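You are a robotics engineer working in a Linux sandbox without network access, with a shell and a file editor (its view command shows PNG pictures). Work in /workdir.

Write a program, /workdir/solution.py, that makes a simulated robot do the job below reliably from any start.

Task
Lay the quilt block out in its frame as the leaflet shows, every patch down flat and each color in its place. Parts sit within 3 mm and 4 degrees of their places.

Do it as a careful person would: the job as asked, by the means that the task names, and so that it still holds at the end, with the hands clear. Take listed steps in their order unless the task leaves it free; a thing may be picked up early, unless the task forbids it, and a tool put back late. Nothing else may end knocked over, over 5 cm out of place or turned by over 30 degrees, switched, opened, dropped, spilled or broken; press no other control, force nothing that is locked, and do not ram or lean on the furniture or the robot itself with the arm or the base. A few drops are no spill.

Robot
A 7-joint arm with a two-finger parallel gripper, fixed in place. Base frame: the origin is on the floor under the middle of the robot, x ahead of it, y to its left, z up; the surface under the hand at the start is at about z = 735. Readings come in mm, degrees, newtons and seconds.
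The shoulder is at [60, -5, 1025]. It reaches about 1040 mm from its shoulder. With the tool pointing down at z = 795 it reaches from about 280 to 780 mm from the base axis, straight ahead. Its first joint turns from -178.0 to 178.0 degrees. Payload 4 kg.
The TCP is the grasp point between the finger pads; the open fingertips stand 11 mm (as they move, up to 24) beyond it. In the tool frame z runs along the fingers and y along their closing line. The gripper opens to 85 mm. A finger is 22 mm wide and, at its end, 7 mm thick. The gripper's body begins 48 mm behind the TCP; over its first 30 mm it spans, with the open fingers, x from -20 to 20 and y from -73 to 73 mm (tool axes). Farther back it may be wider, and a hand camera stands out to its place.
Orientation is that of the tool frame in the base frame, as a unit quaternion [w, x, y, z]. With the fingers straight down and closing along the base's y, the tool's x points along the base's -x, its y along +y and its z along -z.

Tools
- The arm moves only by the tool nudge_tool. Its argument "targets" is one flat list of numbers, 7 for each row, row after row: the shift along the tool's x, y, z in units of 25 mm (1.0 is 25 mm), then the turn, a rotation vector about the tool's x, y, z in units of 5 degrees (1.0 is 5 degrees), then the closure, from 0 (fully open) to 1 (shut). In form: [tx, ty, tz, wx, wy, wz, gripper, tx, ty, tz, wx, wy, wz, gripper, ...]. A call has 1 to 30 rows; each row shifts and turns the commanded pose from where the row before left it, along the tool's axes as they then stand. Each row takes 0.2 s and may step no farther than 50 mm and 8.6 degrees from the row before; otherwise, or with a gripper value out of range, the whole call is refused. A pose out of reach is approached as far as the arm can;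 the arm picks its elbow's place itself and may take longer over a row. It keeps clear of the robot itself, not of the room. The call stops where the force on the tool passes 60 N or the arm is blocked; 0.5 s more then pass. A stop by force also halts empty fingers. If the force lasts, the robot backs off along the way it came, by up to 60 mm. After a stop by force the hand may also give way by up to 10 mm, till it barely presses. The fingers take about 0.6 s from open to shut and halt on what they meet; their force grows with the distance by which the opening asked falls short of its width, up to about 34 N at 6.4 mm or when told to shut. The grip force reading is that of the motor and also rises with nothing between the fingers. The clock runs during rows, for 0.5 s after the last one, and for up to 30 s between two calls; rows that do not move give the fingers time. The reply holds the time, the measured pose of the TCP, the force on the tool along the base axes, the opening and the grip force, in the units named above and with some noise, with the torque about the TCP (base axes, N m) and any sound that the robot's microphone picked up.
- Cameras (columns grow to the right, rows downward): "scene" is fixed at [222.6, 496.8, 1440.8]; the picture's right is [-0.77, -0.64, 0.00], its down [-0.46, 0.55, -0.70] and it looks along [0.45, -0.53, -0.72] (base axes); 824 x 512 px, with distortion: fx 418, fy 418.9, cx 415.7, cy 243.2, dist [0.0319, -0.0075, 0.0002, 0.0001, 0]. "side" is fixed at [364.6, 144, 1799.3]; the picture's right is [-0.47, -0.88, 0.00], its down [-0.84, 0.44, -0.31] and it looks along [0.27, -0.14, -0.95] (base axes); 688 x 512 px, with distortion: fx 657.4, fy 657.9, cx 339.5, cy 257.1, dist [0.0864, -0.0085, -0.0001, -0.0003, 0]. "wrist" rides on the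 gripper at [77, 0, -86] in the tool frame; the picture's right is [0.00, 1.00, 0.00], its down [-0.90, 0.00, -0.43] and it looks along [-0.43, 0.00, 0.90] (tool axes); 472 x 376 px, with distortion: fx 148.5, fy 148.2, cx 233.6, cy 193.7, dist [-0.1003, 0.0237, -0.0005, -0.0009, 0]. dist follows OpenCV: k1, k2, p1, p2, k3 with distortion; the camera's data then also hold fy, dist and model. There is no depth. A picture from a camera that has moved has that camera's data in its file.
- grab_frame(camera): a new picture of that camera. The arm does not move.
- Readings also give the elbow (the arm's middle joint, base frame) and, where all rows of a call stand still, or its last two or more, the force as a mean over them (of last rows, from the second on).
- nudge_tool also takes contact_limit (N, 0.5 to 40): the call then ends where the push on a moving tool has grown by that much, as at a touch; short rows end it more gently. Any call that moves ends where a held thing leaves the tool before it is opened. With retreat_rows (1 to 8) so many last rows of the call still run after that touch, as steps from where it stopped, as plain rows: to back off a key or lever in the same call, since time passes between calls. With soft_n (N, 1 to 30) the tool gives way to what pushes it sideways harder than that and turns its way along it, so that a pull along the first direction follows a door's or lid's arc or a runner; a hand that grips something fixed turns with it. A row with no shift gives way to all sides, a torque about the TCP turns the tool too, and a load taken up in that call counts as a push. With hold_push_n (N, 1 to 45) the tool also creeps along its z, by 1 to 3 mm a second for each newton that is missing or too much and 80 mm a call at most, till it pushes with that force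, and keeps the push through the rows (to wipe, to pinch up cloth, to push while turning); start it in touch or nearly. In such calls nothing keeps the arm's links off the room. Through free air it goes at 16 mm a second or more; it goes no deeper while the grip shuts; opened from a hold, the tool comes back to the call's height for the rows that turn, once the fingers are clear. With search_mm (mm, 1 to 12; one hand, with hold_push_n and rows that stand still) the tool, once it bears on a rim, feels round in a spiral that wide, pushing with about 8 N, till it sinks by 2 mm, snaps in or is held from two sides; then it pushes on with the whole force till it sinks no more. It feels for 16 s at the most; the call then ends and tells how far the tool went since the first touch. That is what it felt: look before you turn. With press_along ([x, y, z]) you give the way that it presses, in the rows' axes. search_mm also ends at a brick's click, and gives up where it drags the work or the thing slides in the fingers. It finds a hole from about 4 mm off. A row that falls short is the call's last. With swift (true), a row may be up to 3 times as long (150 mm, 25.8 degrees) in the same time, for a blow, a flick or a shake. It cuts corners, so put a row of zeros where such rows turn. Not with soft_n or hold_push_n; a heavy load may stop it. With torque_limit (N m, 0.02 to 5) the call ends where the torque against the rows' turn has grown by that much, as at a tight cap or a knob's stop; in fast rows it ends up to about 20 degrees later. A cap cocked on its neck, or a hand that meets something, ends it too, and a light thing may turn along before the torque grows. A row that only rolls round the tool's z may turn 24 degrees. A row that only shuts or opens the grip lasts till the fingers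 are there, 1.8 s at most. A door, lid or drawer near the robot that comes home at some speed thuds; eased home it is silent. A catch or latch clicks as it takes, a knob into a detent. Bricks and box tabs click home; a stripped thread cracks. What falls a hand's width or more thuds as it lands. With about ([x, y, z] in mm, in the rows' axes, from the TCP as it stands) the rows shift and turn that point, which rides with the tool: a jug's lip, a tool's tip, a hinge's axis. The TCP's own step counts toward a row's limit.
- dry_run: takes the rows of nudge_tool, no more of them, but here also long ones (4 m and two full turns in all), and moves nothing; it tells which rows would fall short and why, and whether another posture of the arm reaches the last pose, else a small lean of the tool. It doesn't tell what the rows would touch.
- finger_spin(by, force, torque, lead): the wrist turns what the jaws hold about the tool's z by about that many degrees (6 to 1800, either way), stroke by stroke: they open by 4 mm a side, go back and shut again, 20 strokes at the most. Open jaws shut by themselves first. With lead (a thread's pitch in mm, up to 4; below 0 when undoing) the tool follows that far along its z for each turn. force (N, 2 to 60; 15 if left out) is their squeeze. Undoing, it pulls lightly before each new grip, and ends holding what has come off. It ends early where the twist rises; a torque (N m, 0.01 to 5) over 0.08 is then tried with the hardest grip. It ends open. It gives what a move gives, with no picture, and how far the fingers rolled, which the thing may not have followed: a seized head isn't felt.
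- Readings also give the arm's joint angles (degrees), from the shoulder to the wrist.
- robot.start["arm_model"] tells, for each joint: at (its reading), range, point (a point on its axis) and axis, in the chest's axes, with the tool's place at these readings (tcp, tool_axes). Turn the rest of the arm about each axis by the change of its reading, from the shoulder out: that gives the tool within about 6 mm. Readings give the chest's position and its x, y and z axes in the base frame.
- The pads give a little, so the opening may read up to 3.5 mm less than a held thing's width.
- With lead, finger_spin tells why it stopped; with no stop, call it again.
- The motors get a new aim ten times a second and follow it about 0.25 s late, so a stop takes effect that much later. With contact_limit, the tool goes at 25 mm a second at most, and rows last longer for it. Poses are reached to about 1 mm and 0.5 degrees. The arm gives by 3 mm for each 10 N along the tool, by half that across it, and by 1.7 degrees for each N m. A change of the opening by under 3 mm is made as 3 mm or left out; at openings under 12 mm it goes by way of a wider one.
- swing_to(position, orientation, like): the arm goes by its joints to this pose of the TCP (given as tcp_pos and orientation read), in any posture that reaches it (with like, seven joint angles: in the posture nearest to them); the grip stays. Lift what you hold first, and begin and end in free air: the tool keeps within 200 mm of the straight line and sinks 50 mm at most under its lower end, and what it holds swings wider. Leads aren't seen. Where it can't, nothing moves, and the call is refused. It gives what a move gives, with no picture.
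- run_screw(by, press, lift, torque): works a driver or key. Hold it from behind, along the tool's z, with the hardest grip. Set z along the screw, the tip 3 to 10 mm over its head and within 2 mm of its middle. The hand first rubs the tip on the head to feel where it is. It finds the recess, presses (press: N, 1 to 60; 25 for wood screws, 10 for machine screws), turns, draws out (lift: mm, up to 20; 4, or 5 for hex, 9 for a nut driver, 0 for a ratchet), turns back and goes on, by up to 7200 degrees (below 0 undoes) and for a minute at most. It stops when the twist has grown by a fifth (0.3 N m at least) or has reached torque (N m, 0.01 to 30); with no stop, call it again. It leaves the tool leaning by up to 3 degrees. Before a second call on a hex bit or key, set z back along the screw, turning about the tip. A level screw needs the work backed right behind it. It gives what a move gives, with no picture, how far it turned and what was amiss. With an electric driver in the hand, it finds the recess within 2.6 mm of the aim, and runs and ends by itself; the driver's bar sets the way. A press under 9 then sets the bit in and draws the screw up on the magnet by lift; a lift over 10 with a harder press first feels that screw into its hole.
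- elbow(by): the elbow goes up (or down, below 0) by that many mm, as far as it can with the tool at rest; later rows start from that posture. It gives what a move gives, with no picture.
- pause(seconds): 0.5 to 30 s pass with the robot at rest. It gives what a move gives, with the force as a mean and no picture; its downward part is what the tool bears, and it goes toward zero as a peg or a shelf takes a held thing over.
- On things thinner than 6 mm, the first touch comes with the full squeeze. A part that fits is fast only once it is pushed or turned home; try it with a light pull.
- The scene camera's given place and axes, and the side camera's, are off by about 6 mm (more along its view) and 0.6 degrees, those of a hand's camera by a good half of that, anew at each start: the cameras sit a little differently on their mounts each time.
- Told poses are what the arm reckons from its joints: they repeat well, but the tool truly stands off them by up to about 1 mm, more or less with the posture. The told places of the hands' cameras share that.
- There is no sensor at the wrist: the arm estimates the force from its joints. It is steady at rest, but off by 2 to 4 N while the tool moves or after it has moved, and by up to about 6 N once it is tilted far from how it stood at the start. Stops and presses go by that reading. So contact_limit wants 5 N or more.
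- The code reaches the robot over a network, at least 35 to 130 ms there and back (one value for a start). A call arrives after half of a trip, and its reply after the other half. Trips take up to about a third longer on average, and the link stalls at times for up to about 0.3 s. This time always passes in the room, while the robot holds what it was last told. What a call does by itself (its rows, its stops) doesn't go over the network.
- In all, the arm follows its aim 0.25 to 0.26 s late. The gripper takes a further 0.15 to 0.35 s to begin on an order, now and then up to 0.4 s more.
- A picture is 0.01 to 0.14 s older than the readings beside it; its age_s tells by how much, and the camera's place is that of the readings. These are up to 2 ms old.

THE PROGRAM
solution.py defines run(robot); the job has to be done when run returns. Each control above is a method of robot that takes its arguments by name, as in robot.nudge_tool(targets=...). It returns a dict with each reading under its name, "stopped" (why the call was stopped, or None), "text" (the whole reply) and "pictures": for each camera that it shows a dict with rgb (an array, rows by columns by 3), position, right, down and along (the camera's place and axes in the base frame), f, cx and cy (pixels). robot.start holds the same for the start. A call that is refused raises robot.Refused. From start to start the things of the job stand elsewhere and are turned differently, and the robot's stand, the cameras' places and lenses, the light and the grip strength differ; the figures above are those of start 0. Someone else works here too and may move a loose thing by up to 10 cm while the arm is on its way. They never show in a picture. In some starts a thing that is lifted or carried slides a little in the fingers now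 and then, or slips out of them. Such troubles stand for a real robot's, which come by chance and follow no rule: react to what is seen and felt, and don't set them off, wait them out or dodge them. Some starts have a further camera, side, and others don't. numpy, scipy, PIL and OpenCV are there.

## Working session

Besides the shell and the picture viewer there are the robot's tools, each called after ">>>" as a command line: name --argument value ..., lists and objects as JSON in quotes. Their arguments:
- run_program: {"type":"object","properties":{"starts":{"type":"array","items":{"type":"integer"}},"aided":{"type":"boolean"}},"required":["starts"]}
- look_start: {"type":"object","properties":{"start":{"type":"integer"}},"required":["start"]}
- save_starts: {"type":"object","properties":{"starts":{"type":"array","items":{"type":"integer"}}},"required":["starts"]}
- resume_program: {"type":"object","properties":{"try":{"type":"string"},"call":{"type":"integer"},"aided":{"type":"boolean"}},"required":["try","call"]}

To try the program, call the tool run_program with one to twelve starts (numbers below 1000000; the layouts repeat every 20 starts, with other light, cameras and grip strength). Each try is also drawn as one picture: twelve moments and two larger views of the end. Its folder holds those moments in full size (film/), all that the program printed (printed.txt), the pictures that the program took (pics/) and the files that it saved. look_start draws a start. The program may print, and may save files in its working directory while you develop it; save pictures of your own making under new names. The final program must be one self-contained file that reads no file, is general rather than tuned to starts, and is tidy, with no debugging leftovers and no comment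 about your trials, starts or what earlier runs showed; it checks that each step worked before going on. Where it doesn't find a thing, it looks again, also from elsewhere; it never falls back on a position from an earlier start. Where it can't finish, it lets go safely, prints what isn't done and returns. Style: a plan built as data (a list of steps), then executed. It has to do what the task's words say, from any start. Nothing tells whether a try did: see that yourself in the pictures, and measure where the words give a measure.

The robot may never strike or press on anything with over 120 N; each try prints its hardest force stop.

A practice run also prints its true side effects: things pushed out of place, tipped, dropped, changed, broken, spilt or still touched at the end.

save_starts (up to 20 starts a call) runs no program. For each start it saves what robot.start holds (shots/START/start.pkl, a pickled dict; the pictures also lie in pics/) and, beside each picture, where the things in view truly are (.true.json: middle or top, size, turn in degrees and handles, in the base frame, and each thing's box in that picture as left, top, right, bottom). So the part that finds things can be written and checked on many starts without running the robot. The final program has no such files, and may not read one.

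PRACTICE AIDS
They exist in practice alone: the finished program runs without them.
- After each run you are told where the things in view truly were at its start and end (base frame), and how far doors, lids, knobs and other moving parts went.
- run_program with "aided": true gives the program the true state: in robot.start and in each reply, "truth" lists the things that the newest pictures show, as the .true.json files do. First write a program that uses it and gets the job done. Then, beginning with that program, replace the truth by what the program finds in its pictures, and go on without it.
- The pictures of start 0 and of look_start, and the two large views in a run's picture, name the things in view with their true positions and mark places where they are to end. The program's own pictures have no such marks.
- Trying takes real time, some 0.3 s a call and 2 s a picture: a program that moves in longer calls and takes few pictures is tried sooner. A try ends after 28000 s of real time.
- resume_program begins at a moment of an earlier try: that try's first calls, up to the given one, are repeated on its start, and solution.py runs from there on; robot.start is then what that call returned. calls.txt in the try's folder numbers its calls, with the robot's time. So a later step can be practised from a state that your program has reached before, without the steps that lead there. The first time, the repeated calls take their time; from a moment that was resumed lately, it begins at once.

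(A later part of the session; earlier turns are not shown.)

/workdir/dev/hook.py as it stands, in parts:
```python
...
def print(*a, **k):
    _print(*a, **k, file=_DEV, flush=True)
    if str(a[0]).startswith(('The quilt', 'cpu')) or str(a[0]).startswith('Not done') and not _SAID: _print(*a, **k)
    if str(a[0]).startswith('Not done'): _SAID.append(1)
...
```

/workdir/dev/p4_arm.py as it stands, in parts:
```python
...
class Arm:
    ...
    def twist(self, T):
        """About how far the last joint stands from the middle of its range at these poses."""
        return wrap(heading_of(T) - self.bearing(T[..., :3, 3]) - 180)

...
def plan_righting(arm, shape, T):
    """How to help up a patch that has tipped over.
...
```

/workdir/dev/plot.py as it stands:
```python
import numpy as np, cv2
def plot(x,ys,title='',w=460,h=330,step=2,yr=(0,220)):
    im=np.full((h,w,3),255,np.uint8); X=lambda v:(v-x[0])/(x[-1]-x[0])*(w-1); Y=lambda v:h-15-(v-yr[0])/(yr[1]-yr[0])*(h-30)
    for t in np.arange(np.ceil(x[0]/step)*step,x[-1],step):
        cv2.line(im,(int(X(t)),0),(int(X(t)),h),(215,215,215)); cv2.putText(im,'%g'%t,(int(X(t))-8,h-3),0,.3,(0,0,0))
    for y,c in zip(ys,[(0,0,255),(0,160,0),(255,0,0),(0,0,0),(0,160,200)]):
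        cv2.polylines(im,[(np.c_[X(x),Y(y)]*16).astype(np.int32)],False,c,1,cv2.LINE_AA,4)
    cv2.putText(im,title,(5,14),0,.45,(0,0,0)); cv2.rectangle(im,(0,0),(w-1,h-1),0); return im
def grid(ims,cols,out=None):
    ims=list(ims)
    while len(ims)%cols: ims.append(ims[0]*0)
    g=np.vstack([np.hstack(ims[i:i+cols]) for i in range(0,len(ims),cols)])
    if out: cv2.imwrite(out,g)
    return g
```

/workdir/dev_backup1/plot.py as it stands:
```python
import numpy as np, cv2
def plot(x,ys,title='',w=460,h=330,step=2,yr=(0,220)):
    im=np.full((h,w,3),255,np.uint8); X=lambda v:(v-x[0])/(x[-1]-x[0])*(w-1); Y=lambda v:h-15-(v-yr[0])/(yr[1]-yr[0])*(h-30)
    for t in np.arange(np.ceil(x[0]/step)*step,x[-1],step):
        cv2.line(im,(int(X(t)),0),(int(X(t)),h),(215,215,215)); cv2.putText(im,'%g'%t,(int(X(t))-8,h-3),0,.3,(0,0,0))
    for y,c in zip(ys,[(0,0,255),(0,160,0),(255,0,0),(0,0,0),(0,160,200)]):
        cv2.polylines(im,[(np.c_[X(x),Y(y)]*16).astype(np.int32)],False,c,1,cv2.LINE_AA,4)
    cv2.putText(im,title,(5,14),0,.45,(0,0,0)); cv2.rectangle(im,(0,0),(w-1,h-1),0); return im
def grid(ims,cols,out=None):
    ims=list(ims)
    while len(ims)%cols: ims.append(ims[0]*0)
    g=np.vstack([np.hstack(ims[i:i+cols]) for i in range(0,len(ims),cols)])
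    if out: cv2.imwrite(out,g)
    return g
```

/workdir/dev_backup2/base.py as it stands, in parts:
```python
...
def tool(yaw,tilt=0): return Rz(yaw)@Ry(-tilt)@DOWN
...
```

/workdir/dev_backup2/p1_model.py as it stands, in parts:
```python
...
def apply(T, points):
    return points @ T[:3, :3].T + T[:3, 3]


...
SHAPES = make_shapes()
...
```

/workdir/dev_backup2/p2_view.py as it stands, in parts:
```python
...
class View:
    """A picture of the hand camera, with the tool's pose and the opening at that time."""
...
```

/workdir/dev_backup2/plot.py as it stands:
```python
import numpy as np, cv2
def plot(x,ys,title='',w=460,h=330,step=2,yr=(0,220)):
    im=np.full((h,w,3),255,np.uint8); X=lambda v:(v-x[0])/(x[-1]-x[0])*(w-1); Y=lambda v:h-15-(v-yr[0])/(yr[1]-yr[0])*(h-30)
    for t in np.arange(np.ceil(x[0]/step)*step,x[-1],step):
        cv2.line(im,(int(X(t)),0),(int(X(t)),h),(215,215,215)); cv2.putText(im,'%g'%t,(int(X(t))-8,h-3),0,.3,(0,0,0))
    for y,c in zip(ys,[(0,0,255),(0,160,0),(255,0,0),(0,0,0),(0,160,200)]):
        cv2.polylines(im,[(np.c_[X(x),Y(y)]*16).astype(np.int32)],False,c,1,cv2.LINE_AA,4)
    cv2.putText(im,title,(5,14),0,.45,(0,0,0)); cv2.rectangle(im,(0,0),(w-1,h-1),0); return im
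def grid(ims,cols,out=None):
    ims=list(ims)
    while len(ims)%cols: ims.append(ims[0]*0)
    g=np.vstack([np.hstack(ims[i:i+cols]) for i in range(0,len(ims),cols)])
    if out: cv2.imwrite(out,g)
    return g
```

```bash
cd /workdir/dev; cat > story.py <<'E'
import sys,re,glob
for pat in sys.argv[1:]:
  for d in sorted(glob.glob(f'/workdir/runs/{pat}*')):
    print('==',d.split('/')[-1]); out=''; pic=''
    for l in open(d+'/dev.txt'):
        m=re.findall(r'pic (\d+)',l); pic=m[-1] if m else pic
        l=re.sub(r'\s*\[pic \d+\]','',l).strip(); l=re.sub(r'(\d)\.\d*(?=[ \]])',r'\1',l) if l.startswith(('study','refined','righting','TRUE study','DROP')) and 0 else l
        l=re.sub(r'\s+',' ',l)
        if l.startswith('DROP'): out+=f'\n#{pic} DROP '+' '.join(l.split('[')[0].split()[1:])
        elif l.startswith('ODD'): m=re.search(r'(\[.*?\]).*tilt (\d+)',l); out+=f' | odd{m[1].replace(".0","").replace(" ","")}t{m[2]}'
        elif l.startswith('TRUE study'): m=re.search(r'\[(.*?)\].*tilt (\d+)',l); out+=f' | #{pic} study err {",".join("%.0f"%float(v) for v in m[1].split())} true t{m[2]}' if m else ' | study none'
        elif l.startswith('study'): out+=' found t'+l.split('tilt ')[1].replace('quality ','q')
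        elif l.startswith('refined'): out+=' ref t'+l.split('tilt ')[1]
        elif l.startswith('righting'): out+=' RIGHT'+l[8:l.index(']')+1].replace(' ','')
        elif l.startswith('Setback') and 'test drop' not in l: out+=' | !'+re.sub(r"stopped in row.*left the tool.*","DROPPED",l.split(': ',1)[1]).replace('the patch ','').replace(' and has to be taken anew','').replace('the ','')[:50]
        elif l.startswith('Not done'): out+='\nNOT DONE '+l; break
    print(out.strip())
E
python3 story.py 011
```

```text
== 011_start20
#15 DROP near left pink corner square | odd[607,145,759]t6 | #45 study err -0,0,-0 true t6 found t3 q0.79 ref t6 0.9 | !did not lie flat
#55 DROP far navy arch
#59 DROP far navy arch | odd[737,161,767]t12 | #68 study err -0,-1,-2 true t12 found t9 q0.83 ref t12 0.94 | !did not lie flat
#72 DROP far navy arch | odd[731,-97,775]t0 | #82 study err -4,1,-4 true t0 found t1 q0.7 ref t0 0.93 | !did not lie flat
#87 DROP far navy arch
#113 DROP far cream curve | odd[687,-1,773]t55 | #122 study err -2,-1,1 true t55 found t39 q1.02 ref t56 0.93 RIGHT[0,0,90] | !arm fell short of a pose | #131 study err -1,-0,2 true t55 found t40 q1.0 ref t56 0.91 RIGHT[0,0,90] | !arm fell short of a pose | #140 study err -2,-0,2 true t55 found t41 q1.0 ref t55 0.87 RIGHT[0,0,90] | !arm fell short of a pose | #149 study err -2,-1,2 true t55 found t40 q1.0 ref t56 0.92 RIGHT[0,0,90] | !arm fell short of a pose | #158 study err -2,-0,1 true t55 found t41 q1.0 ref t56 0.93 RIGHT[0,0,90] | !arm fell short of a pose | #167 study err -2,-1,2 true t55 found t39 q0.99 ref t56 0.9 RIGHT[0,0,90] | !arm fell short of a pose | #176 study err -2,-0,1 true t55 found t42 q1.0 ref t56 0.92 RIGHT[0,0,90] | !arm fell short of a pose | #185 study err -1,-0,1 true t55 found t41 q1.01 ref t56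 0.92 RIGHT[0,0,90] | !arm fell short of a pose | #194 study err -2,-0,2 true t55 found t41 q1.0 ref t56 0.9 RIGHT[0,0,90] | !arm fell short of a pose
NOT DONE Not done: lay the far cream curve
== 011_start21
| #35 study err -2,0,-3 true t0 found t4 q0.8 ref t0 0.9 | !did not lie flat
#54 DROP right navy arch | odd[646,137,776]t22 | #63 study err 1,-1,-0 true t22 found t20 q0.57 ref t22 0.85 | !did not lie flat
#67 DROP right navy arch | odd[629,-70,773]t3 | #77 study err -0,2,-4 true t3 found t5 q0.82 ref t3 0.93 | !did not lie flat
#87 DROP far cream curve
#97 DROP left cream curve | odd[624,37,768]t104 | #109 study err 1,1,2 true t104 found t114 q1.07 RIGHT[0,45,0] | !fingers met something on their way down | #121 study err 0,1,1 true t104 found t116 q1.06 RIGHT[0,45,0] | !fingers did not find patch | odd[630,45,768]t104 | #133 study err 0,1,2 true t104 found t115 q1.06 RIGHT[0,45,0] | !fingers met something on their way down | #143 study err 0,1,3 true t104 found t114 q1.06 RIGHT[0,45,0] | !fingers met something on their way down | #155 study err -0,1,2 true t104 found t115 q1.06 RIGHT[0,45,0] | !fingers met something on their way down | #167 study err 0,1,2 true t104 found t114 q1.07 RIGHT[0,45,0] | !fingers did not find patch | odd[631,47,768]t104 | #179 study err 1,0,3 true t104 found t114 q1.06 RIGHT[0,45,0] | !fingers met something on their way down | #188 study err 0,0,2 true t104 found t114 q1.06 RIGHT[0,45,0] | !DROPPED | #197 study err -0,1,2 true t104 found t113 q1.06 RIGHT[0,45,0] | !fingers met something on their way down
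NOT DONE Not done: lay the left cream curve
== 011_start23
| !frame's seams are not clear in pictures
#48 DROP near navy arch | odd[632,71,775]t0 | #58 study err 1,-1,-4 true t0 found t6 q0.67 ref t0 0.86 | !did not lie flat
#74 DROP far cream curve | odd[643,-123,775]t0 | #84 study err 1,-1,0 true t0 found t3 q0.64 ref t0 0.92 | !did not lie flat
#94 DROP left cream curve | odd[655,-52,772]t8 | #104 study err 1,1,0 true t8 found t8 q0.66 ref t8 0.97 | !did not lie flat
#109 DROP left cream curve
#118 DROP near cream curve
#122 DROP near cream curve | odd[631,-66,774]t5 | #131 study err -1,0,0 true t5 found t5 q0.67 ref t6 0.94 | !did not lie flat
#135 DROP near cream curve | odd[620,-135,775]t0 | #145 study err -0,0,-2 true t0 found t3 q0.57 ref t0 0.92 | !did not lie flat
#149 DROP near cream curve
#153 DROP near cream curve
#157 DROP near cream curve
#167 DROP right cream curve
#171 DROP right cream curve | odd[658,-12,767]t110 | #180 study err -0,1,4 true t110 found t114 q0.69 RIGHT[0,45,0] | !fingers met something on their way down | #189 study err 1,1,4 true t110 found t115 q0.69 RIGHT[0,45,0] | !fingers met something on their way down | #198 study err 1,1,4 true t110 found t114 q0.67 RIGHT[0,45,0] | !fingers met something on their way down | #207 study err 0,1,4 true t110 found t112 q0.69 RIGHT[0,45,0] | !fingers met something on their way down | #216 study err 1,1,2 true t110 found t108 q0.69 RIGHT[0,45,0] | !did not lie flat
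#220 DROP right cream curve | odd[686,151,753]t110 | #229 study err 1,0,2 true t110 found t120 q1.06 RIGHT[0,0,90] | !arm fell short of a pose | #238 study err 0,-0,3 true t110 found t122 q1.04 RIGHT[0,0,90] | !arm fell short of a pose
NOT DONE Not done: lay the right cream curve
== 011_start27
#26 DROP near right teal corner square
#41 DROP far navy arch
#45 DROP far navy arch | odd[713,47,775]t6 | #55 study err -4,2,-3 true t6 found t5 q0.76 ref t6 0.94 | !did not lie flat
#95 DROP right cream curve | odd[599,144,767]t13 | #104 study err 0,-1,-1 true t13 found t13 q0.99 ref t13 0.8 | !did not lie flat
== 011_start29
#25 DROP far right pink corner square | odd[685,51,774]t13 | #35 study err 0,-1,1 true t13 found t7 q0.69 ref t13 1.0 | !did not lie flat
#50 DROP left navy arch | odd[722,-157,768]t13 | #60 study err -2,-1,-1 true t13 found t8 q0.81 ref t13 0.91 | !arm fell short of a pose | #69 study err -2,-1,-1 true t13 found t11 q0.82 ref t13 0.92 | !arm fell short of a pose | #79 study err -2,-0,-1 true t13 found t11 q0.81 ref t13 0.92 | !arm fell short of a pose | #89 study err -2,-0,-0 true t13 found t11 q0.81 ref t13 0.93 | !did not lie flat
#114 DROP far cream curve | odd[703,-1,775]t0 | #124 study err 1,-1,-2 true t0 found t4 q0.92 ref t0 0.98 | !did not lie flat
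#128 DROP far cream curve | odd[586,-92,773]t110 | #140 study err -1,-0,-0 true t110 found t113 q1.0 RIGHT[0,45,0] | !did not lie flat
#149 DROP left cream curve | odd[616,-26,768]t104 | #158 study err -1,0,2 true t104 found t113 q1.05 RIGHT[0,45,0] | !fingers met something on their way down | #167 study err -1,0,2 true t104 found t111 q1.05 RIGHT[0,45,0] | !fingers did not find patch | odd[626,-23,768]t104 | #176 study err -0,-1,2 true t104 found t112 q1.05 RIGHT[0,45,0] | !DROPPED | odd[630,-21,768]t104 | #185 study err -1,-1,2 true t104 found t110 q1.04 RIGHT[0,45,0] | !fingers did not find patch | odd[634,-16,768]t104 | #195 study err 0,-0,2 true t104 found t110 q1.04 RIGHT[0,45,0] | !DROPPED | #205 study err -0,-0,2 true t104 found t111 q1.03 RIGHT[0,45,0] | !DROPPED | odd[636,-14,769]t90 | #215 study err -0,-0,-1 true t90 found t94 q1.06 RIGHT[0,45,0] | !did not lie flat
#219 DROP left cream curve | odd[634,35,768]t104 | #229 study err -0,-1,1 true t104 found t114 q1.06 RIGHT[0,45,0] | !DROPPED
NOT DONE Not done: lay the left cream curve
== 011_start8
#15 DROP near left pink corner square | odd[632,187,759]t6 | #24 study err 2,-1,2 true t6 found t3 q0.84 ref t6 0.97 | !did not lie flat
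#29 DROP near left pink corner square
#71 DROP far cream curve
#75 DROP far cream curve | odd[669,38,773]t4 | #85 study err 1,1,-1 true t4 found t5 q0.94 ref t4 0.87 | !did not lie flat
#89 DROP far cream curve | odd[691,169,762]t32
#94 DROP far cream curve | odd[604,-140,770]t16
#99 DROP far cream curve | odd[634,158,761]t61 | #109 study err 1,-0,-0 true t61 found t50 q1.01 RIGHT[0,45,0] | !did not lie flat
#114 DROP far cream curve | odd[674,113,773]t110 | odd[691,171,762]t26 | #123 study err 2,-6,3 true t110 found t119 q0.7 RIGHT[0,0,90] | !arm fell short of a pose | #135 study err 2,-5,3 true t110 found t122 q0.7 RIGHT[0,0,90] | !arm fell short of a pose
NOT DONE Not done: lay the far cream curve
```

```bash
cd /workdir/dev; cat >> lib.py <<'E'
class Run:
    def __init__(self,name):
        self.dir=(glob.glob(f'/workdir/runs/{name}')+glob.glob(f'/workdir/runs/{name}*'))[0]; self.__dict__.update(pickle.load(open(self.dir+'/log.pkl','rb')))
        self.calls=[l.split() for l in open(self.dir+'/calls.txt') if l[0].isdigit()]
        self.pic_call=[int(c[0]) for c in self.calls if c[-1]=='grab_frame']
    def view(self,i):
        e=self.log[i]; return View(e['pic'],e['tic'],e['width'],e['mount'],e['balance'])
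    def fits_of(self,i,who=None):
        return [f for f in self.fits if i in f['ids'] and (who is None or f['who']==who)]
    def moves_after(self,i):
        a=self.pic_call[i]; b=self.pic_call[i+1] if i+1<len(self.pic_call) else 10**9
        mv=[c for c in self.calls if c[-1]!='grab_frame']
        return [(c,self.joints[k+1]) for k,c in enumerate(mv) if a<int(c[0])<b and k+1<len(self.joints)]
E
cat > t27.py <<'E'
from lib import *
class A(Arm):
    def __init__(s): s.shoulder=np.array([60,0,1025.]); s.stretch=720; s.hand=290
for name,i in (('011_start21',109),('011_start21',121),('011_start20',122),('011_start29',60),('011_start23',229)):
    R=Run(name); s=[s for s in R.study if s['ids'][-1]==i][0]; T=s['result'][0]
    tool,op,turn=plan_righting(A(),SHAPES[s['kind'][0]],T)
    print(name,i,'knob at',apply(T,np.array([0,0,14.5])),'normal',T[:3,2],'tool',tool[:3,3],'z',tool[:3,2],'tip',apply(tool,np.array([0,0,24.])),'twist',A().twist(tool).round())
    for c,j in R.moves_after(i)[:7]: print('   ',c[0],c[-1][:5],j.round(0)[:7],j[7:].round(1))
E
python3 t27.py
```

```text
011_start21 109 knob at [622.91  28.81 761.47] normal [-0.07 -0.91 -0.4 ] tool [622.32  21.   779.86] z [ 0.03  0.37 -0.93] tip [623.    29.96 757.61] twist -97.0
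    367 nudge [ 16.  60.  19.  44. -17.  78. -89.] [720.8 114.4 853.1]
    368 nudge [ -7.  47.   8.  79. -32.  62. -65.] [621.7  12.3 842.4]
    369 nudge [ -7.  50.   7.  80. -33.  57. -63.] [622.1  11.9 801.9]
    370 nudge [ -6.  52.   6.  81. -34.  55. -62.] [622.6  19.7 784.2]
    371 nudge [ -6.  48.   7.  80. -32.  60. -65.] [622.4  19.1 826.8]
    372 nudge [ -6.  48.   7.  80. -32.  60. -65.] [622.4  19.  826.8]
    373 nudge [ 21.  42. -10.  68.   7.  70.  -4.] [576.8 255.4 918.1]
011_start21 121 knob at [623.09  29.3  762.23] normal [-0.07 -0.9  -0.44] tool [622.46  21.13 780.43] z [ 0.03  0.37 -0.93] tip [623.16  30.09 758.18] twist -97.0
    397 nudge [ 15.  60.  17.  44. -15.  78. -90.] [721.6 113.3 852.8]
    398 nudge [ -8.  47.   6.  79. -30.  61. -66.] [621.4  12.1 842.6]
    399 nudge [ -8.  50.   5.  80. -31.  57. -64.] [621.9  11.9 802.4]
    400 nudge [ -7.  52.   4.  81. -32.  54. -64.] [622.6  20.1 784.2]
    401 nudge [ -8.  51.   4.  81. -32.  54. -64.] [624.6  18.9 789.7]
    402 nudge [ -8.  51.   4.  81. -32.  54. -63.] [624.4  18.5 789.6]
    403 nudge [ -7.  48.   6.  80. -31.  59. -66.] [623.1  19.7 826.6]
011_start20 122 knob at [682.8   -0.31 777.57] normal [-0.64  0.    0.77] tool [688.01  -0.32 799.65] z [-0.42  0.   -0.91] tip [677.86  -0.3  777.89] twist -0.0
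    412 nudge [  6.  72.  67.  30. -62.  94. 111.] [755.  -79.7 853. ]
    413 nudge [  3.  79.  77.   2. -67. 114.  35.] [714.  -29.7 855.7]
    414 nudge [  3.  77.  76.   2. -67. 115.  35.] [712.  -29.1 878.2]
    415 swing [-1. 20. -0. 88. -0. 72.  0.] [ 500.1   -0.3 1014.7]
    416 nudge [-1. 20. -0. 88. -0. 72.  0.] [ 500.2   -0.3 1014.4]
    417 nudge [-1. 20. -0. 88. -0. 72.  0.] [ 500.2   -0.3 1014.4]
    418 nudge [-22.  42.   9.  68.  -6.  70.   5.] [ 577.  -255.7  918.3]
011_start29 60 knob at [ 733.97 -154.74  776.92] normal [ 0.01 -0.15  0.99] tool [ 733.58 -147.97  806.23] z [ 0.02 -0.42 -0.91] tip [ 734.16 -158.1   784.48] twist -74.0
    197 nudge [-18.  78.   4.   2.  -7. 104.  63.] [ 731.1 -189.7  852.5]
    198 nudge [-18.  78.   4.   2.  -8. 105.  63.] [ 729.6 -189.5  866.7]
    199 swing [ 1. 20.  1. 88. -0. 72.  0.] [ 500.     0.  1015.1]
    200 nudge [ 1. 20.  1. 88. -0. 72.  0.] [ 500.2    0.  1014.9]
    201 nudge [ 1. 20.  1. 88. -0. 72.  0.] [ 500.2   -0.1 1015. ]
    202 nudge [-21.  42.  10.  68.  -7.  70.   5.] [ 578.4 -254.   916.6]
011_start23 229 knob at [691.41 146.32 747.68] normal [ 0.7  -0.51 -0.5 ] tool [698.56 141.03 765.41] z [-0.3   0.22 -0.93] tip [691.33 146.37 743.16] twist 131.0
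    754 nudge [  10.   75.  -58.   23.   55.   93. -107.] [731.4 220.3 851.9]
    755 nudge [  0.  83. -87.  12.  67. 106. 116.] [707.  140.4 828.8]
    756 nudge [  5.  84. -90.   2.  73. 110. 128.] [703.  137.5 827. ]
    757 nudge [  5.  82. -90.   2.  72. 111. 128.] [701.5 137.7 851.6]
    758 swing [-1. 20. -1. 89.  0. 72. -0.] [ 499.6   -0.2 1013.7]
    759 nudge [-1. 20. -1. 89.  0. 72. -0.] [ 499.7   -0.1 1013.5]
    760 nudge [-1. 20. -1. 89.  0. 72. -0.] [ 499.7   -0.1 1013.5]
```

```bash
cd /workdir/dev; ls; wc -l p*.py hook.py drop.py; cat build.sh; ls /workdir
```

```text
ba1.py
base.py
build.sh
drop.py
e1.py
e2.py
ed.py
geo.py
held.py
hook.py
lib.py
mount0.npy
p1_model.py
p2_view.py
p3_find.py
p4_arm.py
p5_job.py
plot.py
show.py
story.py
summ.sh
t1.py
t10.py
t11.py
t12.py
t13.py
t14.py
t15.py
t16.py
t17.py
t18.py
t19.py
t19b.py
t2.py
t20.py
t21.py
t22.py
t23.py
t24.py
t25.py
t26.py
t27.py
t3.py
t4.py
t5.py
t6.py
t7.py
t8.py
t9.py
  154 p1_model.py
  297 p2_view.py
  210 p3_find.py
  219 p4_arm.py
  578 p5_job.py
   14 plot.py
   70 hook.py
   29 drop.py
 1571 total
#!/bin/bash
cd /workdir/dev
if [ "$1" = final ]; then cat p[0-9]_*.py | grep -v '# DEV' > ../solution.py; elif [ "$1" = drop ]; then cat p[0-9]_*.py hook.py drop.py > ../solution.py; else cat p[0-9]_*.py hook.py > ../solution.py; fi
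python3 -c "import ast;ast.parse(open('/workdir/solution.py').read())"; wc -l ../solution.py
dev
dev_backup1
dev_backup2
pics
runs
shots
solution.py
start0
v
```

```bash
cd /workdir/dev; cat p1_model.py p2_view.py
```

```text
"""Lay out the quilt block in its frame.

The hand camera is calibrated on the frame's printed seams. Each patch is then taken by its
knob, lowered into free room beside its place, slid home under the camera and checked.
Lengths are in mm, angles in degrees, poses are 4 x 4 matrices in the base frame.
"""
from collections import Counter, namedtuple

import cv2
import numpy as np
from scipy.linalg import block_diag
from scipy.ndimage import gaussian_filter1d, maximum_filter
from scipy.optimize import least_squares, linear_sum_assignment
from scipy.spatial.transform import Rotation
from scipy.special import ndtr

# ---------------------------------------------------------------- the kit

CELL, BLOCK, APEX, ARC_END = 57.0, 101.0, 80.0, 59.0    # printed seams, from the middle
WALL, OUTER = 101.5, 120.0                              # half widths of the frame
RIM, FLOOR = 6.0, 14.0                                  # rim over floor, floor over mat
THICK, KNOB_RADIUS, KNOB_HEIGHT = 5.0, 6.0, 18.0
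KNOB_SHOULDER = 16.2                                    # where its rounded top shows an edge
PLAY = 0.25                                             # a patch's edge inside its seam


def pose(x=0.0, y=0.0, z=0.0, yaw=0.0):
    c, s = np.cos(np.radians(yaw)), np.sin(np.radians(yaw))
    return np.array([[c, -s, 0, x], [s, c, 0, y], [0, 0, 1, z], [0, 0, 0, 1.0]])


def turned(rotvec):
    out = np.eye(4)
    out[:3, :3] = Rotation.from_rotvec(rotvec, degrees=True).as_matrix()
    return out


def shifted(T, shift, rotvec=(0, 0, 0)):
    """T moved by shift and turned about its own origin, both along the outer axes."""
    out = T.copy()
    out[:3, :3] = turned(rotvec)[:3, :3] @ T[:3, :3]
    out[:3, 3] += shift
    return out


def difference(T, ref):
    """The shift and the turn that take ref to T."""
    turn = Rotation.from_matrix(T[:3, :3] @ ref[:3, :3].T).as_rotvec(degrees=True)
    return np.r_[T[:3, 3] - ref[:3, 3], turn]


def apply(T, points):
    return points @ T[:3, :3].T + T[:3, 3]


def at_height(points, z):
    return np.concatenate([points, np.full(points.shape[:-1] + (1,), float(z))], -1)


def yaw_of(T):
    return np.degrees(np.arctan2(T[1, 0], T[0, 0]))


def tilt_of(T):
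    return np.degrees(np.arccos(np.clip(T[2, 2], -1, 1)))


def wrap(angle, period=360.0):
    return (angle + period / 2) % period - period / 2


def unit(v):
    return v / np.maximum(np.linalg.norm(v, axis=-1, keepdims=True), 1e-9)


def line(a, b):
    return np.linspace(a, b, 25)


def seam_arc(grow=0.0, half=CELL):
    """The curved seam on the +x side of the block, running toward +y."""
    rise = APEX - ARC_END
    radius = (CELL ** 2 + rise ** 2) / (2 * rise)
    angle = np.linspace(-1, 1, 25) * np.arcsin(half / (radius + grow))
    return np.c_[APEX - radius + (radius + grow) * np.cos(angle), (radius + grow) * np.sin(angle)]


def sides(*corners):
    return [line(a, b) for a, b in zip(corners, corners[1:] + corners[:1])]


def chop(edges, length, trim):
    """Cuts edges into pieces about that long, of nine points each, leaving out their ends."""
    pieces = []
    for edge in edges:
        run = np.r_[0, np.cumsum(np.linalg.norm(np.diff(edge, axis=0), axis=1))]
        if run[-1] > 2 * trim + 4:
            count = max(1, round((run[-1] - 2 * trim) / length))
            along = np.linspace(trim, run[-1] - trim, 9 * count)
            points = np.c_[np.interp(along, run, edge[:, 0]), np.interp(along, run, edge[:, 1])]
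            pieces.append(points.reshape(count, 9, 2))
    return np.concatenate(pieces)


class Shape:
    """A patch's outline, counter-clockwise round its knob, with z = 0 on its top face."""

    def __init__(self, name, edges, knob, period, outward):
        self.name, self.knob, self.period = name, np.array(knob, float), period
        self.outward = np.array(outward, float)
        edges = [edge - self.knob for edge in edges]
        self.outline = np.concatenate([edge[:-1] for edge in edges])
        self.pieces = at_height(chop(edges, 11.0, 3.0), 0.0)
        self.normals = np.cross(unit(self.pieces[:, -1] - self.pieces[:, 0]), [0, 0, 1])
        self.radius = np.linalg.norm(self.outline, axis=1).max()

    def covers(self, T, points):
        """Which points lie within the patch at pose T."""
        outline = self.outline.astype(np.float32)
        return np.array([abs(z) < 3 and cv2.pointPolygonTest(outline, (x, y), False) > 0
                         for x, y, z in apply(np.linalg.inv(T), points).tolist()], bool)


def make_shapes(play=PLAY):
    near, far, half = CELL + play, BLOCK - play, CELL - play
    slant = play * np.sqrt(2)
    hollow, bulge = seam_arc(play, half), seam_arc(-play, half)
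    tip = CELL - slant
    return {shape.name: shape for shape in (
        Shape("corner square", sides((near, near), (far, near), (far, far), (near, far)),
              (79.0, 79.0), 90, (1, 1)),
        Shape("arch", sides(hollow[0], (far, -half), (far, half), hollow[-1])[:3] + [hollow[::-1]],
              (90.5, 0.0), 360, (1, 0)),
        Shape("curve", sides(bulge[-1], (near, half), (near, -half), bulge[0])[:3] + [bulge],
              (67.5, 0.0), 360, (1, 0)),
        Shape("triangle", sides((half, play + slant), (half, half), (play + slant, half)),
              (38.0, 38.0), 360, (1, 1)),
        Shape("large square", sides((tip, 0), (0, tip), (-tip, 0), (0, -tip)),
              (0.0, 0.0), 90, (0, 0)))}


SHAPES = make_shapes()
ROUND = np.linspace(0, 2 * np.pi, 90, endpoint=False).reshape(10, 9)
KNOB_EDGE = at_height(KNOB_RADIUS * np.stack([np.cos(ROUND), np.sin(ROUND)], -1), KNOB_SHOULDER)


def four_times(edges):
    return [edge @ pose(yaw=90 * k)[:2, :2].T for k in range(4) for edge in edges]


SEAMS = at_height(chop(four_times([
    line((CELL, -98), (CELL, -61)), line((CELL, -54), (CELL, -4)), line((CELL, 4), (CELL, 54)),
    line((CELL, 61), (CELL, 98)), line((CELL - 3, 3), (3, CELL - 3)), seam_arc(0, 50)]), 10.0, 2.0), 0.0)
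RIM_EDGE = at_height(chop(four_times([line((OUTER, -OUTER), (OUTER, OUTER))]), 10.0, 5.0), RIM)


# ---------------------------------------------------------------- pictures

FINGER_HALF_WIDTH, FINGER_THICK, FINGER_REACH = 11.0, 7.0, 24.0
BLUR = 1.0                                              # of an edge in a picture, pixels
MUTE = 0.9                                              # how little the background's brightness counts
SWELL = 0.5                                             # gaps and shadows make a patch look larger, pixels
Marks = namedtuple("Marks", "points normals targets sigma swells")
Others = namedtuple("Others", "frame patches")          # what is round a patch


def camera_pose(picture):
    u, _, vt = np.linalg.svd(np.array([picture["right"], picture["down"], picture["along"]]).T)
    T = np.eye(4)
    T[:3, :3], T[:3, 3] = u @ vt, picture["position"]
    return T


class View:
    """A picture of the hand camera, with the tool's pose and the opening at that time."""

    def __init__(self, picture, tool_in_camera, opening, mount, balance):
        self.picture, self.opening = picture, opening
        self.told = camera_pose(picture)
        self.tool = self.told @ tool_in_camera
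        self.image = np.asarray(picture["rgb"], np.float32) * np.float32(balance)
        self.correct(mount)

    def correct(self, mount, drift=np.zeros(6)):
        """mount: shift, turn, zoom and centre of the camera; drift: the arm's error here."""
        camera = self.told @ shifted(np.eye(4), mount[:3], mount[3:6])
        self.camera = shifted(camera, drift[:3], drift[3:])
        self.eye = self.camera[:3, 3]
        picture = self.picture
        self.focal = np.array([picture["f"], picture.get("fy", picture["f"])]) * (1 + mount[6])
        self.centre = np.array([picture["cx"], picture["cy"]]) + mount[7:9]

    def anchor(self, seen, true):
        """Moves the camera so that what it shows at one pose comes to lie at the other."""
        self.camera, self.tool = [true @ np.linalg.inv(seen) @ T for T in (self.camera, self.tool)]
        self.eye = self.camera[:3, 3]

    def project(self, points):
        local = (points - self.eye) @ self.camera[:3, :3]
        x, y = np.moveaxis(local[..., :2] / np.maximum(local[..., 2:], 1.0), -1, 0)
        k1, k2, p1, p2, k3 = self.picture.get("dist", np.zeros(5))
        r2 = np.minimum(x * x + y * y, 9.0)
        radial = 1 + r2 * (k1 + r2 * (k2 + r2 * k3))
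        return np.stack([x * radial + 2 * p1 * x * y + p2 * (r2 + 2 * x * x),
                         y * radial + 2 * p2 * x * y + p1 * (r2 + 2 * y * y)], -1) * self.focal + self.centre

    def sample(self, pixels):
        grid = pixels.reshape(len(pixels), -1, 2).astype(np.float32)
        values = cv2.remap(self.image, grid, None, cv2.INTER_CUBIC, borderMode=cv2.BORDER_REPLICATE)
        return np.maximum(values, 0).reshape(pixels.shape[:-1] + (3,))

    def sees(self, points, margin=2.5):
        """Which points lie in the picture and are not behind the gripper."""
        pixels = self.project(points)
        seen = ((pixels > 5) & (pixels < np.array(self.image.shape[1::-1]) - 6)).all(-1)
        to_tool = np.linalg.inv(self.tool)
        eye = apply(to_tool, self.eye)
        ray = apply(to_tool, points) - eye
        for x in np.linspace(-1, 1, 5) * (FINGER_HALF_WIDTH + margin):
            share = (x - eye[0]) / np.minimum(ray[..., 0], -1e-6)
            y = np.abs(eye[1] + share * ray[..., 1]) - self.opening / 2
            back = FINGER_REACH - eye[2] - share * ray[..., 2]
            thick = FINGER_THICK + np.interp(back, [8, 12, 36], [0, 5, 11])
            finger = (back > -margin) & (y > -margin) & (y < thick + margin)
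            seen &= ~((share < 1.02) & (finger | (back > 36 - margin)))
        return seen

    def hidden_by(self, points, patches, margin):
        """Which points lie behind or right beside these (shape, pose) patches."""
        mask = np.zeros(self.image.shape[:2], np.uint8)
        for shape, T in patches:
            for z in (0.0, -THICK):
                outline = self.project(apply(T, at_height(shape.outline, z)))
                cv2.fillPoly(mask, [outline.round().astype(np.int32)], 1)
        mask = cv2.dilate(mask, np.ones((2 * margin + 1,) * 2, np.uint8))
        pixels = np.clip(self.project(points).round().astype(int), 0, np.array(mask.shape[::-1]) - 1)
        hidden = mask[pixels[..., 1], pixels[..., 0]] > 0
        for _, T in patches:
            hidden |= self.behind_knob(points, T)
        return hidden

    def behind_knob(self, points, T, margin=2.5):
        to_patch = np.linalg.inv(T)
        eye, local = apply(to_patch, self.eye), apply(to_patch, points)
        hidden = np.zeros(points.shape[:-1], bool)
        for z in np.linspace(0, KNOB_HEIGHT, 5):
            share = (z - eye[2]) / (local[..., 2:] - eye[2])
            hidden |= np.linalg.norm((eye + share * (local - eye))[..., :2], axis=-1) < KNOB_RADIUS + margin
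        return hidden

    def profiles(self, pieces, offsets):
        """Colours across each piece of an edge, outward, with its middle and its normal."""
        pixels = self.project(pieces)
        along = unit(pixels[:, -1] - pixels[:, 0])
        normals = np.c_[-along[:, 1], along[:, 0]]
        grid = pixels[:, :, None] + normals[:, None, None] * offsets[:, None]
        return np.sort(self.sample(grid), axis=1)[:, 2:-2].mean(1), pixels[:, 4], normals


def peak(score, offsets):
    """Where each row has its highest score, between samples, and that score (0 at an end)."""
    rows, best = np.arange(len(score)), score.argmax(1)
    i = np.clip(best, 1, len(offsets) - 2)
    a, b, c = score[rows, i - 1], score[rows, i], score[rows, i + 1]
    between = np.clip((a - c) / np.minimum(2 * (a - 2 * b + c), -1e-9), -1, 1)
    return offsets[i] + between * (offsets[1] - offsets[0]), b, best == i


def frame_marks(view, T, reach, patches=()):
    """Finds the printed seams and the rim's outer edge within reach pixels of pose T.

    Also gives how many pieces should have been in sight."""
    offsets = np.arange(-reach - 3, reach + 3.1, 0.5)
    found, expected = [], 0
    for model in (SEAMS, RIM_EDGE):
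        pieces = apply(T, model)
        use = (view.sees(pieces, 4.0) & ~view.hidden_by(pieces, patches, 4)).all(1)
        if model is RIM_EDGE:
            along = unit(pieces[:, -1] - pieces[:, 0])
            use &= ((view.eye - pieces[:, 4]) * np.cross(along, [0, 0, 1])).sum(1) < 2.0
        if not use.any():
            continue
        colours, middles, normals = view.profiles(pieces[use], offsets)
        if model is SEAMS:
            score = gaussian_filter1d(np.log(colours.mean(2) + 5), 2, axis=1, order=2) / 0.003
        else:
            warmth = colours[..., 0] - colours[..., 2]
            score = -gaussian_filter1d(warmth, 2, axis=1, order=1) / (0.025 * colours[..., 0].max(1)[:, None] + 0.5)
        where, height, inside = peak(score[:, 6:-6], offsets[6:-6])
        good = inside & (height > 1)
        found.append((model[use, 4][good], normals[good], (middles + normals * where[:, None])[good],
                      np.full(good.sum(), 0.25), np.zeros(good.sum())))
        expected += use.sum()
    return join_marks(found), expected


def join_marks(found):
    empty = (np.zeros((0, 3)), np.zeros((0, 2)), np.zeros((0, 2)), np.zeros(0), np.zeros(0))
    return Marks(*[np.concatenate(part) for part in zip(empty, *found)])


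def edge_marks(view, model, T, depths, reach, colour, doubt, swell):
    """Finds these pieces of the edge of a top face within reach pixels of pose T.

    Each profile is matched with: the top's colour, the same in shade on a side face of that
    depth, and any colour beyond, whose brightness counts little as shadows and gaps change it."""
    if not len(model):
        return join_marks([])
    pieces = apply(T, model)
    offsets = np.arange(-reach - 4, reach + 8.1, 0.5)
    colours, middles, normals = view.profiles(pieces, offsets)
    foot = view.project(pieces[:, 4] - np.outer(depths, T[:3, 2]))
    side = np.clip(((foot - middles) * normals).sum(1), 0, 5)[:, None, None, None]
    shifts = np.arange(-reach, reach + 0.1, 0.25)
    shades = np.linspace(0.2, 1.0, 5)
    s = (offsets - shifts[:, None])[None, :, None]
    window = ndtr(s + 3.0) * ndtr(side + 3.0 - s)
    beyond = ndtr((s - side) / BLUR)
    top = 1 - ndtr(s / BLUR)
    own = top + shades[:, None] * (1 - top - beyond)
    window, beyond = np.broadcast_to(window, own.shape), np.broadcast_to(beyond, own.shape)
    aa, ab, bb = [(window * u * v).sum(-1)[..., None] for u, v in ((own, own), (own, beyond), (beyond, beyond))]
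    ay, by, y = [(window * u) @ colours[:, None] for u in (own, beyond, 1.0)]
    inner, outer = (bb * ay - ab * by) / (aa * bb - ab * ab), (aa * by - ab * ay) / (aa * bb - ab * ab)
    ground = unit(by + 4 * bb)

    def product(u, v):
        return (u * v).sum(-1) - MUTE * (u * ground).sum(-1) * (v * ground).sum(-1)

    yy = (window * ((colours ** 2).sum(-1)[:, None, None] - MUTE * (ground @ colours[:, None].swapaxes(2, 3)) ** 2)).sum(-1)
    misfit = yy - product(inner, ay) - product(outer, by)
    spread = yy - product(y, y) / window.sum(-1)
    off_hue = np.linalg.norm(unit(inner + 4) - unit(colour + 4), axis=-1)
    cost = np.log((misfit + 30) / (spread + 30)) + ((shades - 0.55) / 0.8) ** 2 + (off_hue / 0.12) ** 2
    where, height, inside = peak(-cost.min(2), shifts)
    good = inside & (height > 0.7)
    where -= 0.12 + 0.15 * side.ravel()                 # the edge is rounded and catches light
    sigma = 0.25 + 0.05 * side.ravel() + 0.6 * np.exp(-np.maximum(height, 0)) + doubt
    return Marks(model[good, 4], normals[good], (middles + normals * where[:, None])[good], sigma[good],
                 np.full(good.sum(), swell))


def colour_at(view, points, use):
    return np.median(view.sample(view.project(points))[use], axis=0) if use.any() else np.ones(3)


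def outline_marks(view, shape, T, reach, others):
    """The marks of a patch's outline, and how many should have been in sight."""
    pieces, normals = apply(T, shape.pieces), shape.normals @ T[:3, :3].T
    use = (view.sees(pieces) & ~view.behind_knob(pieces, T)).mean(1) > 0.85
    beside = pieces[:, 4] + 3.5 * normals
    x, y, z = np.abs(apply(np.linalg.inv(others.frame), beside) - [0, 0, RIM]).T
    abutting = (np.maximum(x, y) > WALL) & (np.maximum(x, y) < OUTER) & (z < 4)
    for other, where in others.patches:
        if np.linalg.norm(where[:3, 3] - T[:3, 3]) < shape.radius + other.radius + 5:
            use &= view.behind_knob(pieces, where, 1.0).mean(1) < 0.25
            abutting |= other.covers(where, beside)
    inside = pieces - 4.0 * normals[:, None]
    colour = colour_at(view, inside, view.sees(inside) & ~view.behind_knob(inside, T))
    return edge_marks(view, shape.pieces[use], T, THICK * ~abutting[use], reach, colour,
                      0.3 * abutting[use], SWELL), use.sum()


def knob_marks(view, T, reach):
    """The marks of a near knob's top where its side does not show, and how many were looked for."""
    pieces = apply(T, KNOB_EDGE)
    outward = unit(pieces[:, 4] - apply(T, np.array([0, 0, KNOB_SHOULDER])))
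    use = view.sees(pieces).all(1) & ((unit(view.eye - pieces[:, 4]) * outward).sum(1) < 0.03)
    use &= np.linalg.norm(view.eye - T[:3, 3]) < 200
    inside = apply(T, KNOB_EDGE * [0.4, 0.4, 1])
    colour = colour_at(view, inside, view.sees(inside))
    return edge_marks(view, KNOB_EDGE[use], T, np.zeros(use.sum()), reach, colour, 0.0, 0.0), use.sum()


def patch_marks(view, shape, T, reach, others, knob=True):
    marks, expected = outline_marks(view, shape, T, reach, others)
    if not knob:
        return marks, expected
    top, more = knob_marks(view, T, reach)
    return join_marks([marks, top]), expected + more


def misses(view, T, marks):
    return ((view.project(apply(T, marks.points)) - marks.targets) * marks.normals).sum(1)


Fit = namedtuple("Fit", "pose share count expected")


def fit_pose(views, measure, prior, sigma, reaches, start=None, heading=0.0):
    """Fits a pose to the marks that measure(view, pose, reach) finds in the views.

    sigma says how far it may leave the prior: three shifts and three turns, along axes turned
    by heading. The share of the expected marks that agree tells how good the fit is."""
    axes = block_diag(np.kron(np.eye(2), pose(yaw=heading)[:3, :3].T) / np.array(sigma, float)[:, None],
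                      np.eye(len(views)))
    T, swell = prior if start is None else start, np.zeros(len(views))

    def residuals(trial):
        return np.concatenate([misses(view, trial, marks) + s * marks.swells
                               for view, s, (marks, _) in zip(views, swell, found)])

    for reach in reaches:
        found = [measure(view, T, reach) for view in views]
        noise, expected = np.concatenate([marks.sigma for marks, _ in found]), sum(n for _, n in found)
        if len(noise) < 3:
            return Fit(T, 0.0, 0, expected)
        for widen in (2.0 * reach, reach, reach / 2, 1.0, 1.0):
            r = residuals(T)
            J = np.stack([(residuals(shifted(T, d[:3], d[3:])) - r) / 0.01 for d in 0.01 * np.eye(6)], 1)
            J = np.c_[J, block_diag(*[marks.swells[:, None] for marks, _ in found])]
            weight = 1 / (noise ** 2 + (r / (1.5 * max(widen, 1.0))) ** 2)
            step = -np.linalg.solve(J.T @ (J * weight[:, None]) + axes.T @ axes,
                                    J.T @ (weight * r) + axes.T @ axes @ np.r_[difference(T, prior), swell])
            T, swell = shifted(T, step[:3], step[3:6]), np.clip(swell + step[6:], -2, 2)
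    count = int((np.abs(residuals(T)) < 0.55 + noise).sum())
    return Fit(T, count / expected, count, expected)


def fit_frame(view, prior, sigma, reaches, patches):
    return fit_pose([view], lambda v, T, reach: frame_marks(v, T, reach, patches), prior, sigma, reaches)


def fit_patch(views, shape, prior, sigma, reaches, others, knob=True, **options):
    return fit_pose(views, lambda v, T, reach: patch_marks(v, shape, T, reach, others, knob),
                    prior, sigma, reaches, **options)


def calibrate(views, frame, patches=()):
    """Adjusts the camera's mount and the frame's pose to several views of the frame."""
    sigma = np.r_[20, 20, 20, 0.3, 0.3, 5, 3, 3, 3, 0.4, 0.4, 0.4, 0.01, 1, 1,
                  np.tile([0.4, 0.4, 0.4, 0.08, 0.08, 0.08], len(views))]

    def settle(x):
        for view, drift in zip(views, x[15:].reshape(-1, 6)):
            view.correct(x[6:15], drift)
        return shifted(frame, x[:3], x[3:6])

    def residuals(x, found, scale):
        T = settle(x)
        r = np.concatenate([misses(view, T, marks) for view, (marks, _) in zip(views, found)]) / scale
        return np.r_[np.sign(r) * np.sqrt(4 * np.log1p(r * r / 4)), x / sigma]

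    x = np.zeros(len(sigma))
    for reach in (9, 6, 3, 2):
        T = settle(x)
        found = [frame_marks(view, T, reach, patches) for view in views]
        x = least_squares(residuals, x, x_scale=sigma, args=(found, 0.1 * reach), max_nfev=12).x
    T = settle(x)
    agree = sum((np.abs(misses(view, T, marks)) < 0.6).sum() for view, (marks, _) in zip(views, found))
    return x[6:15], T, agree / max(1, sum(expected for _, expected in found))
```

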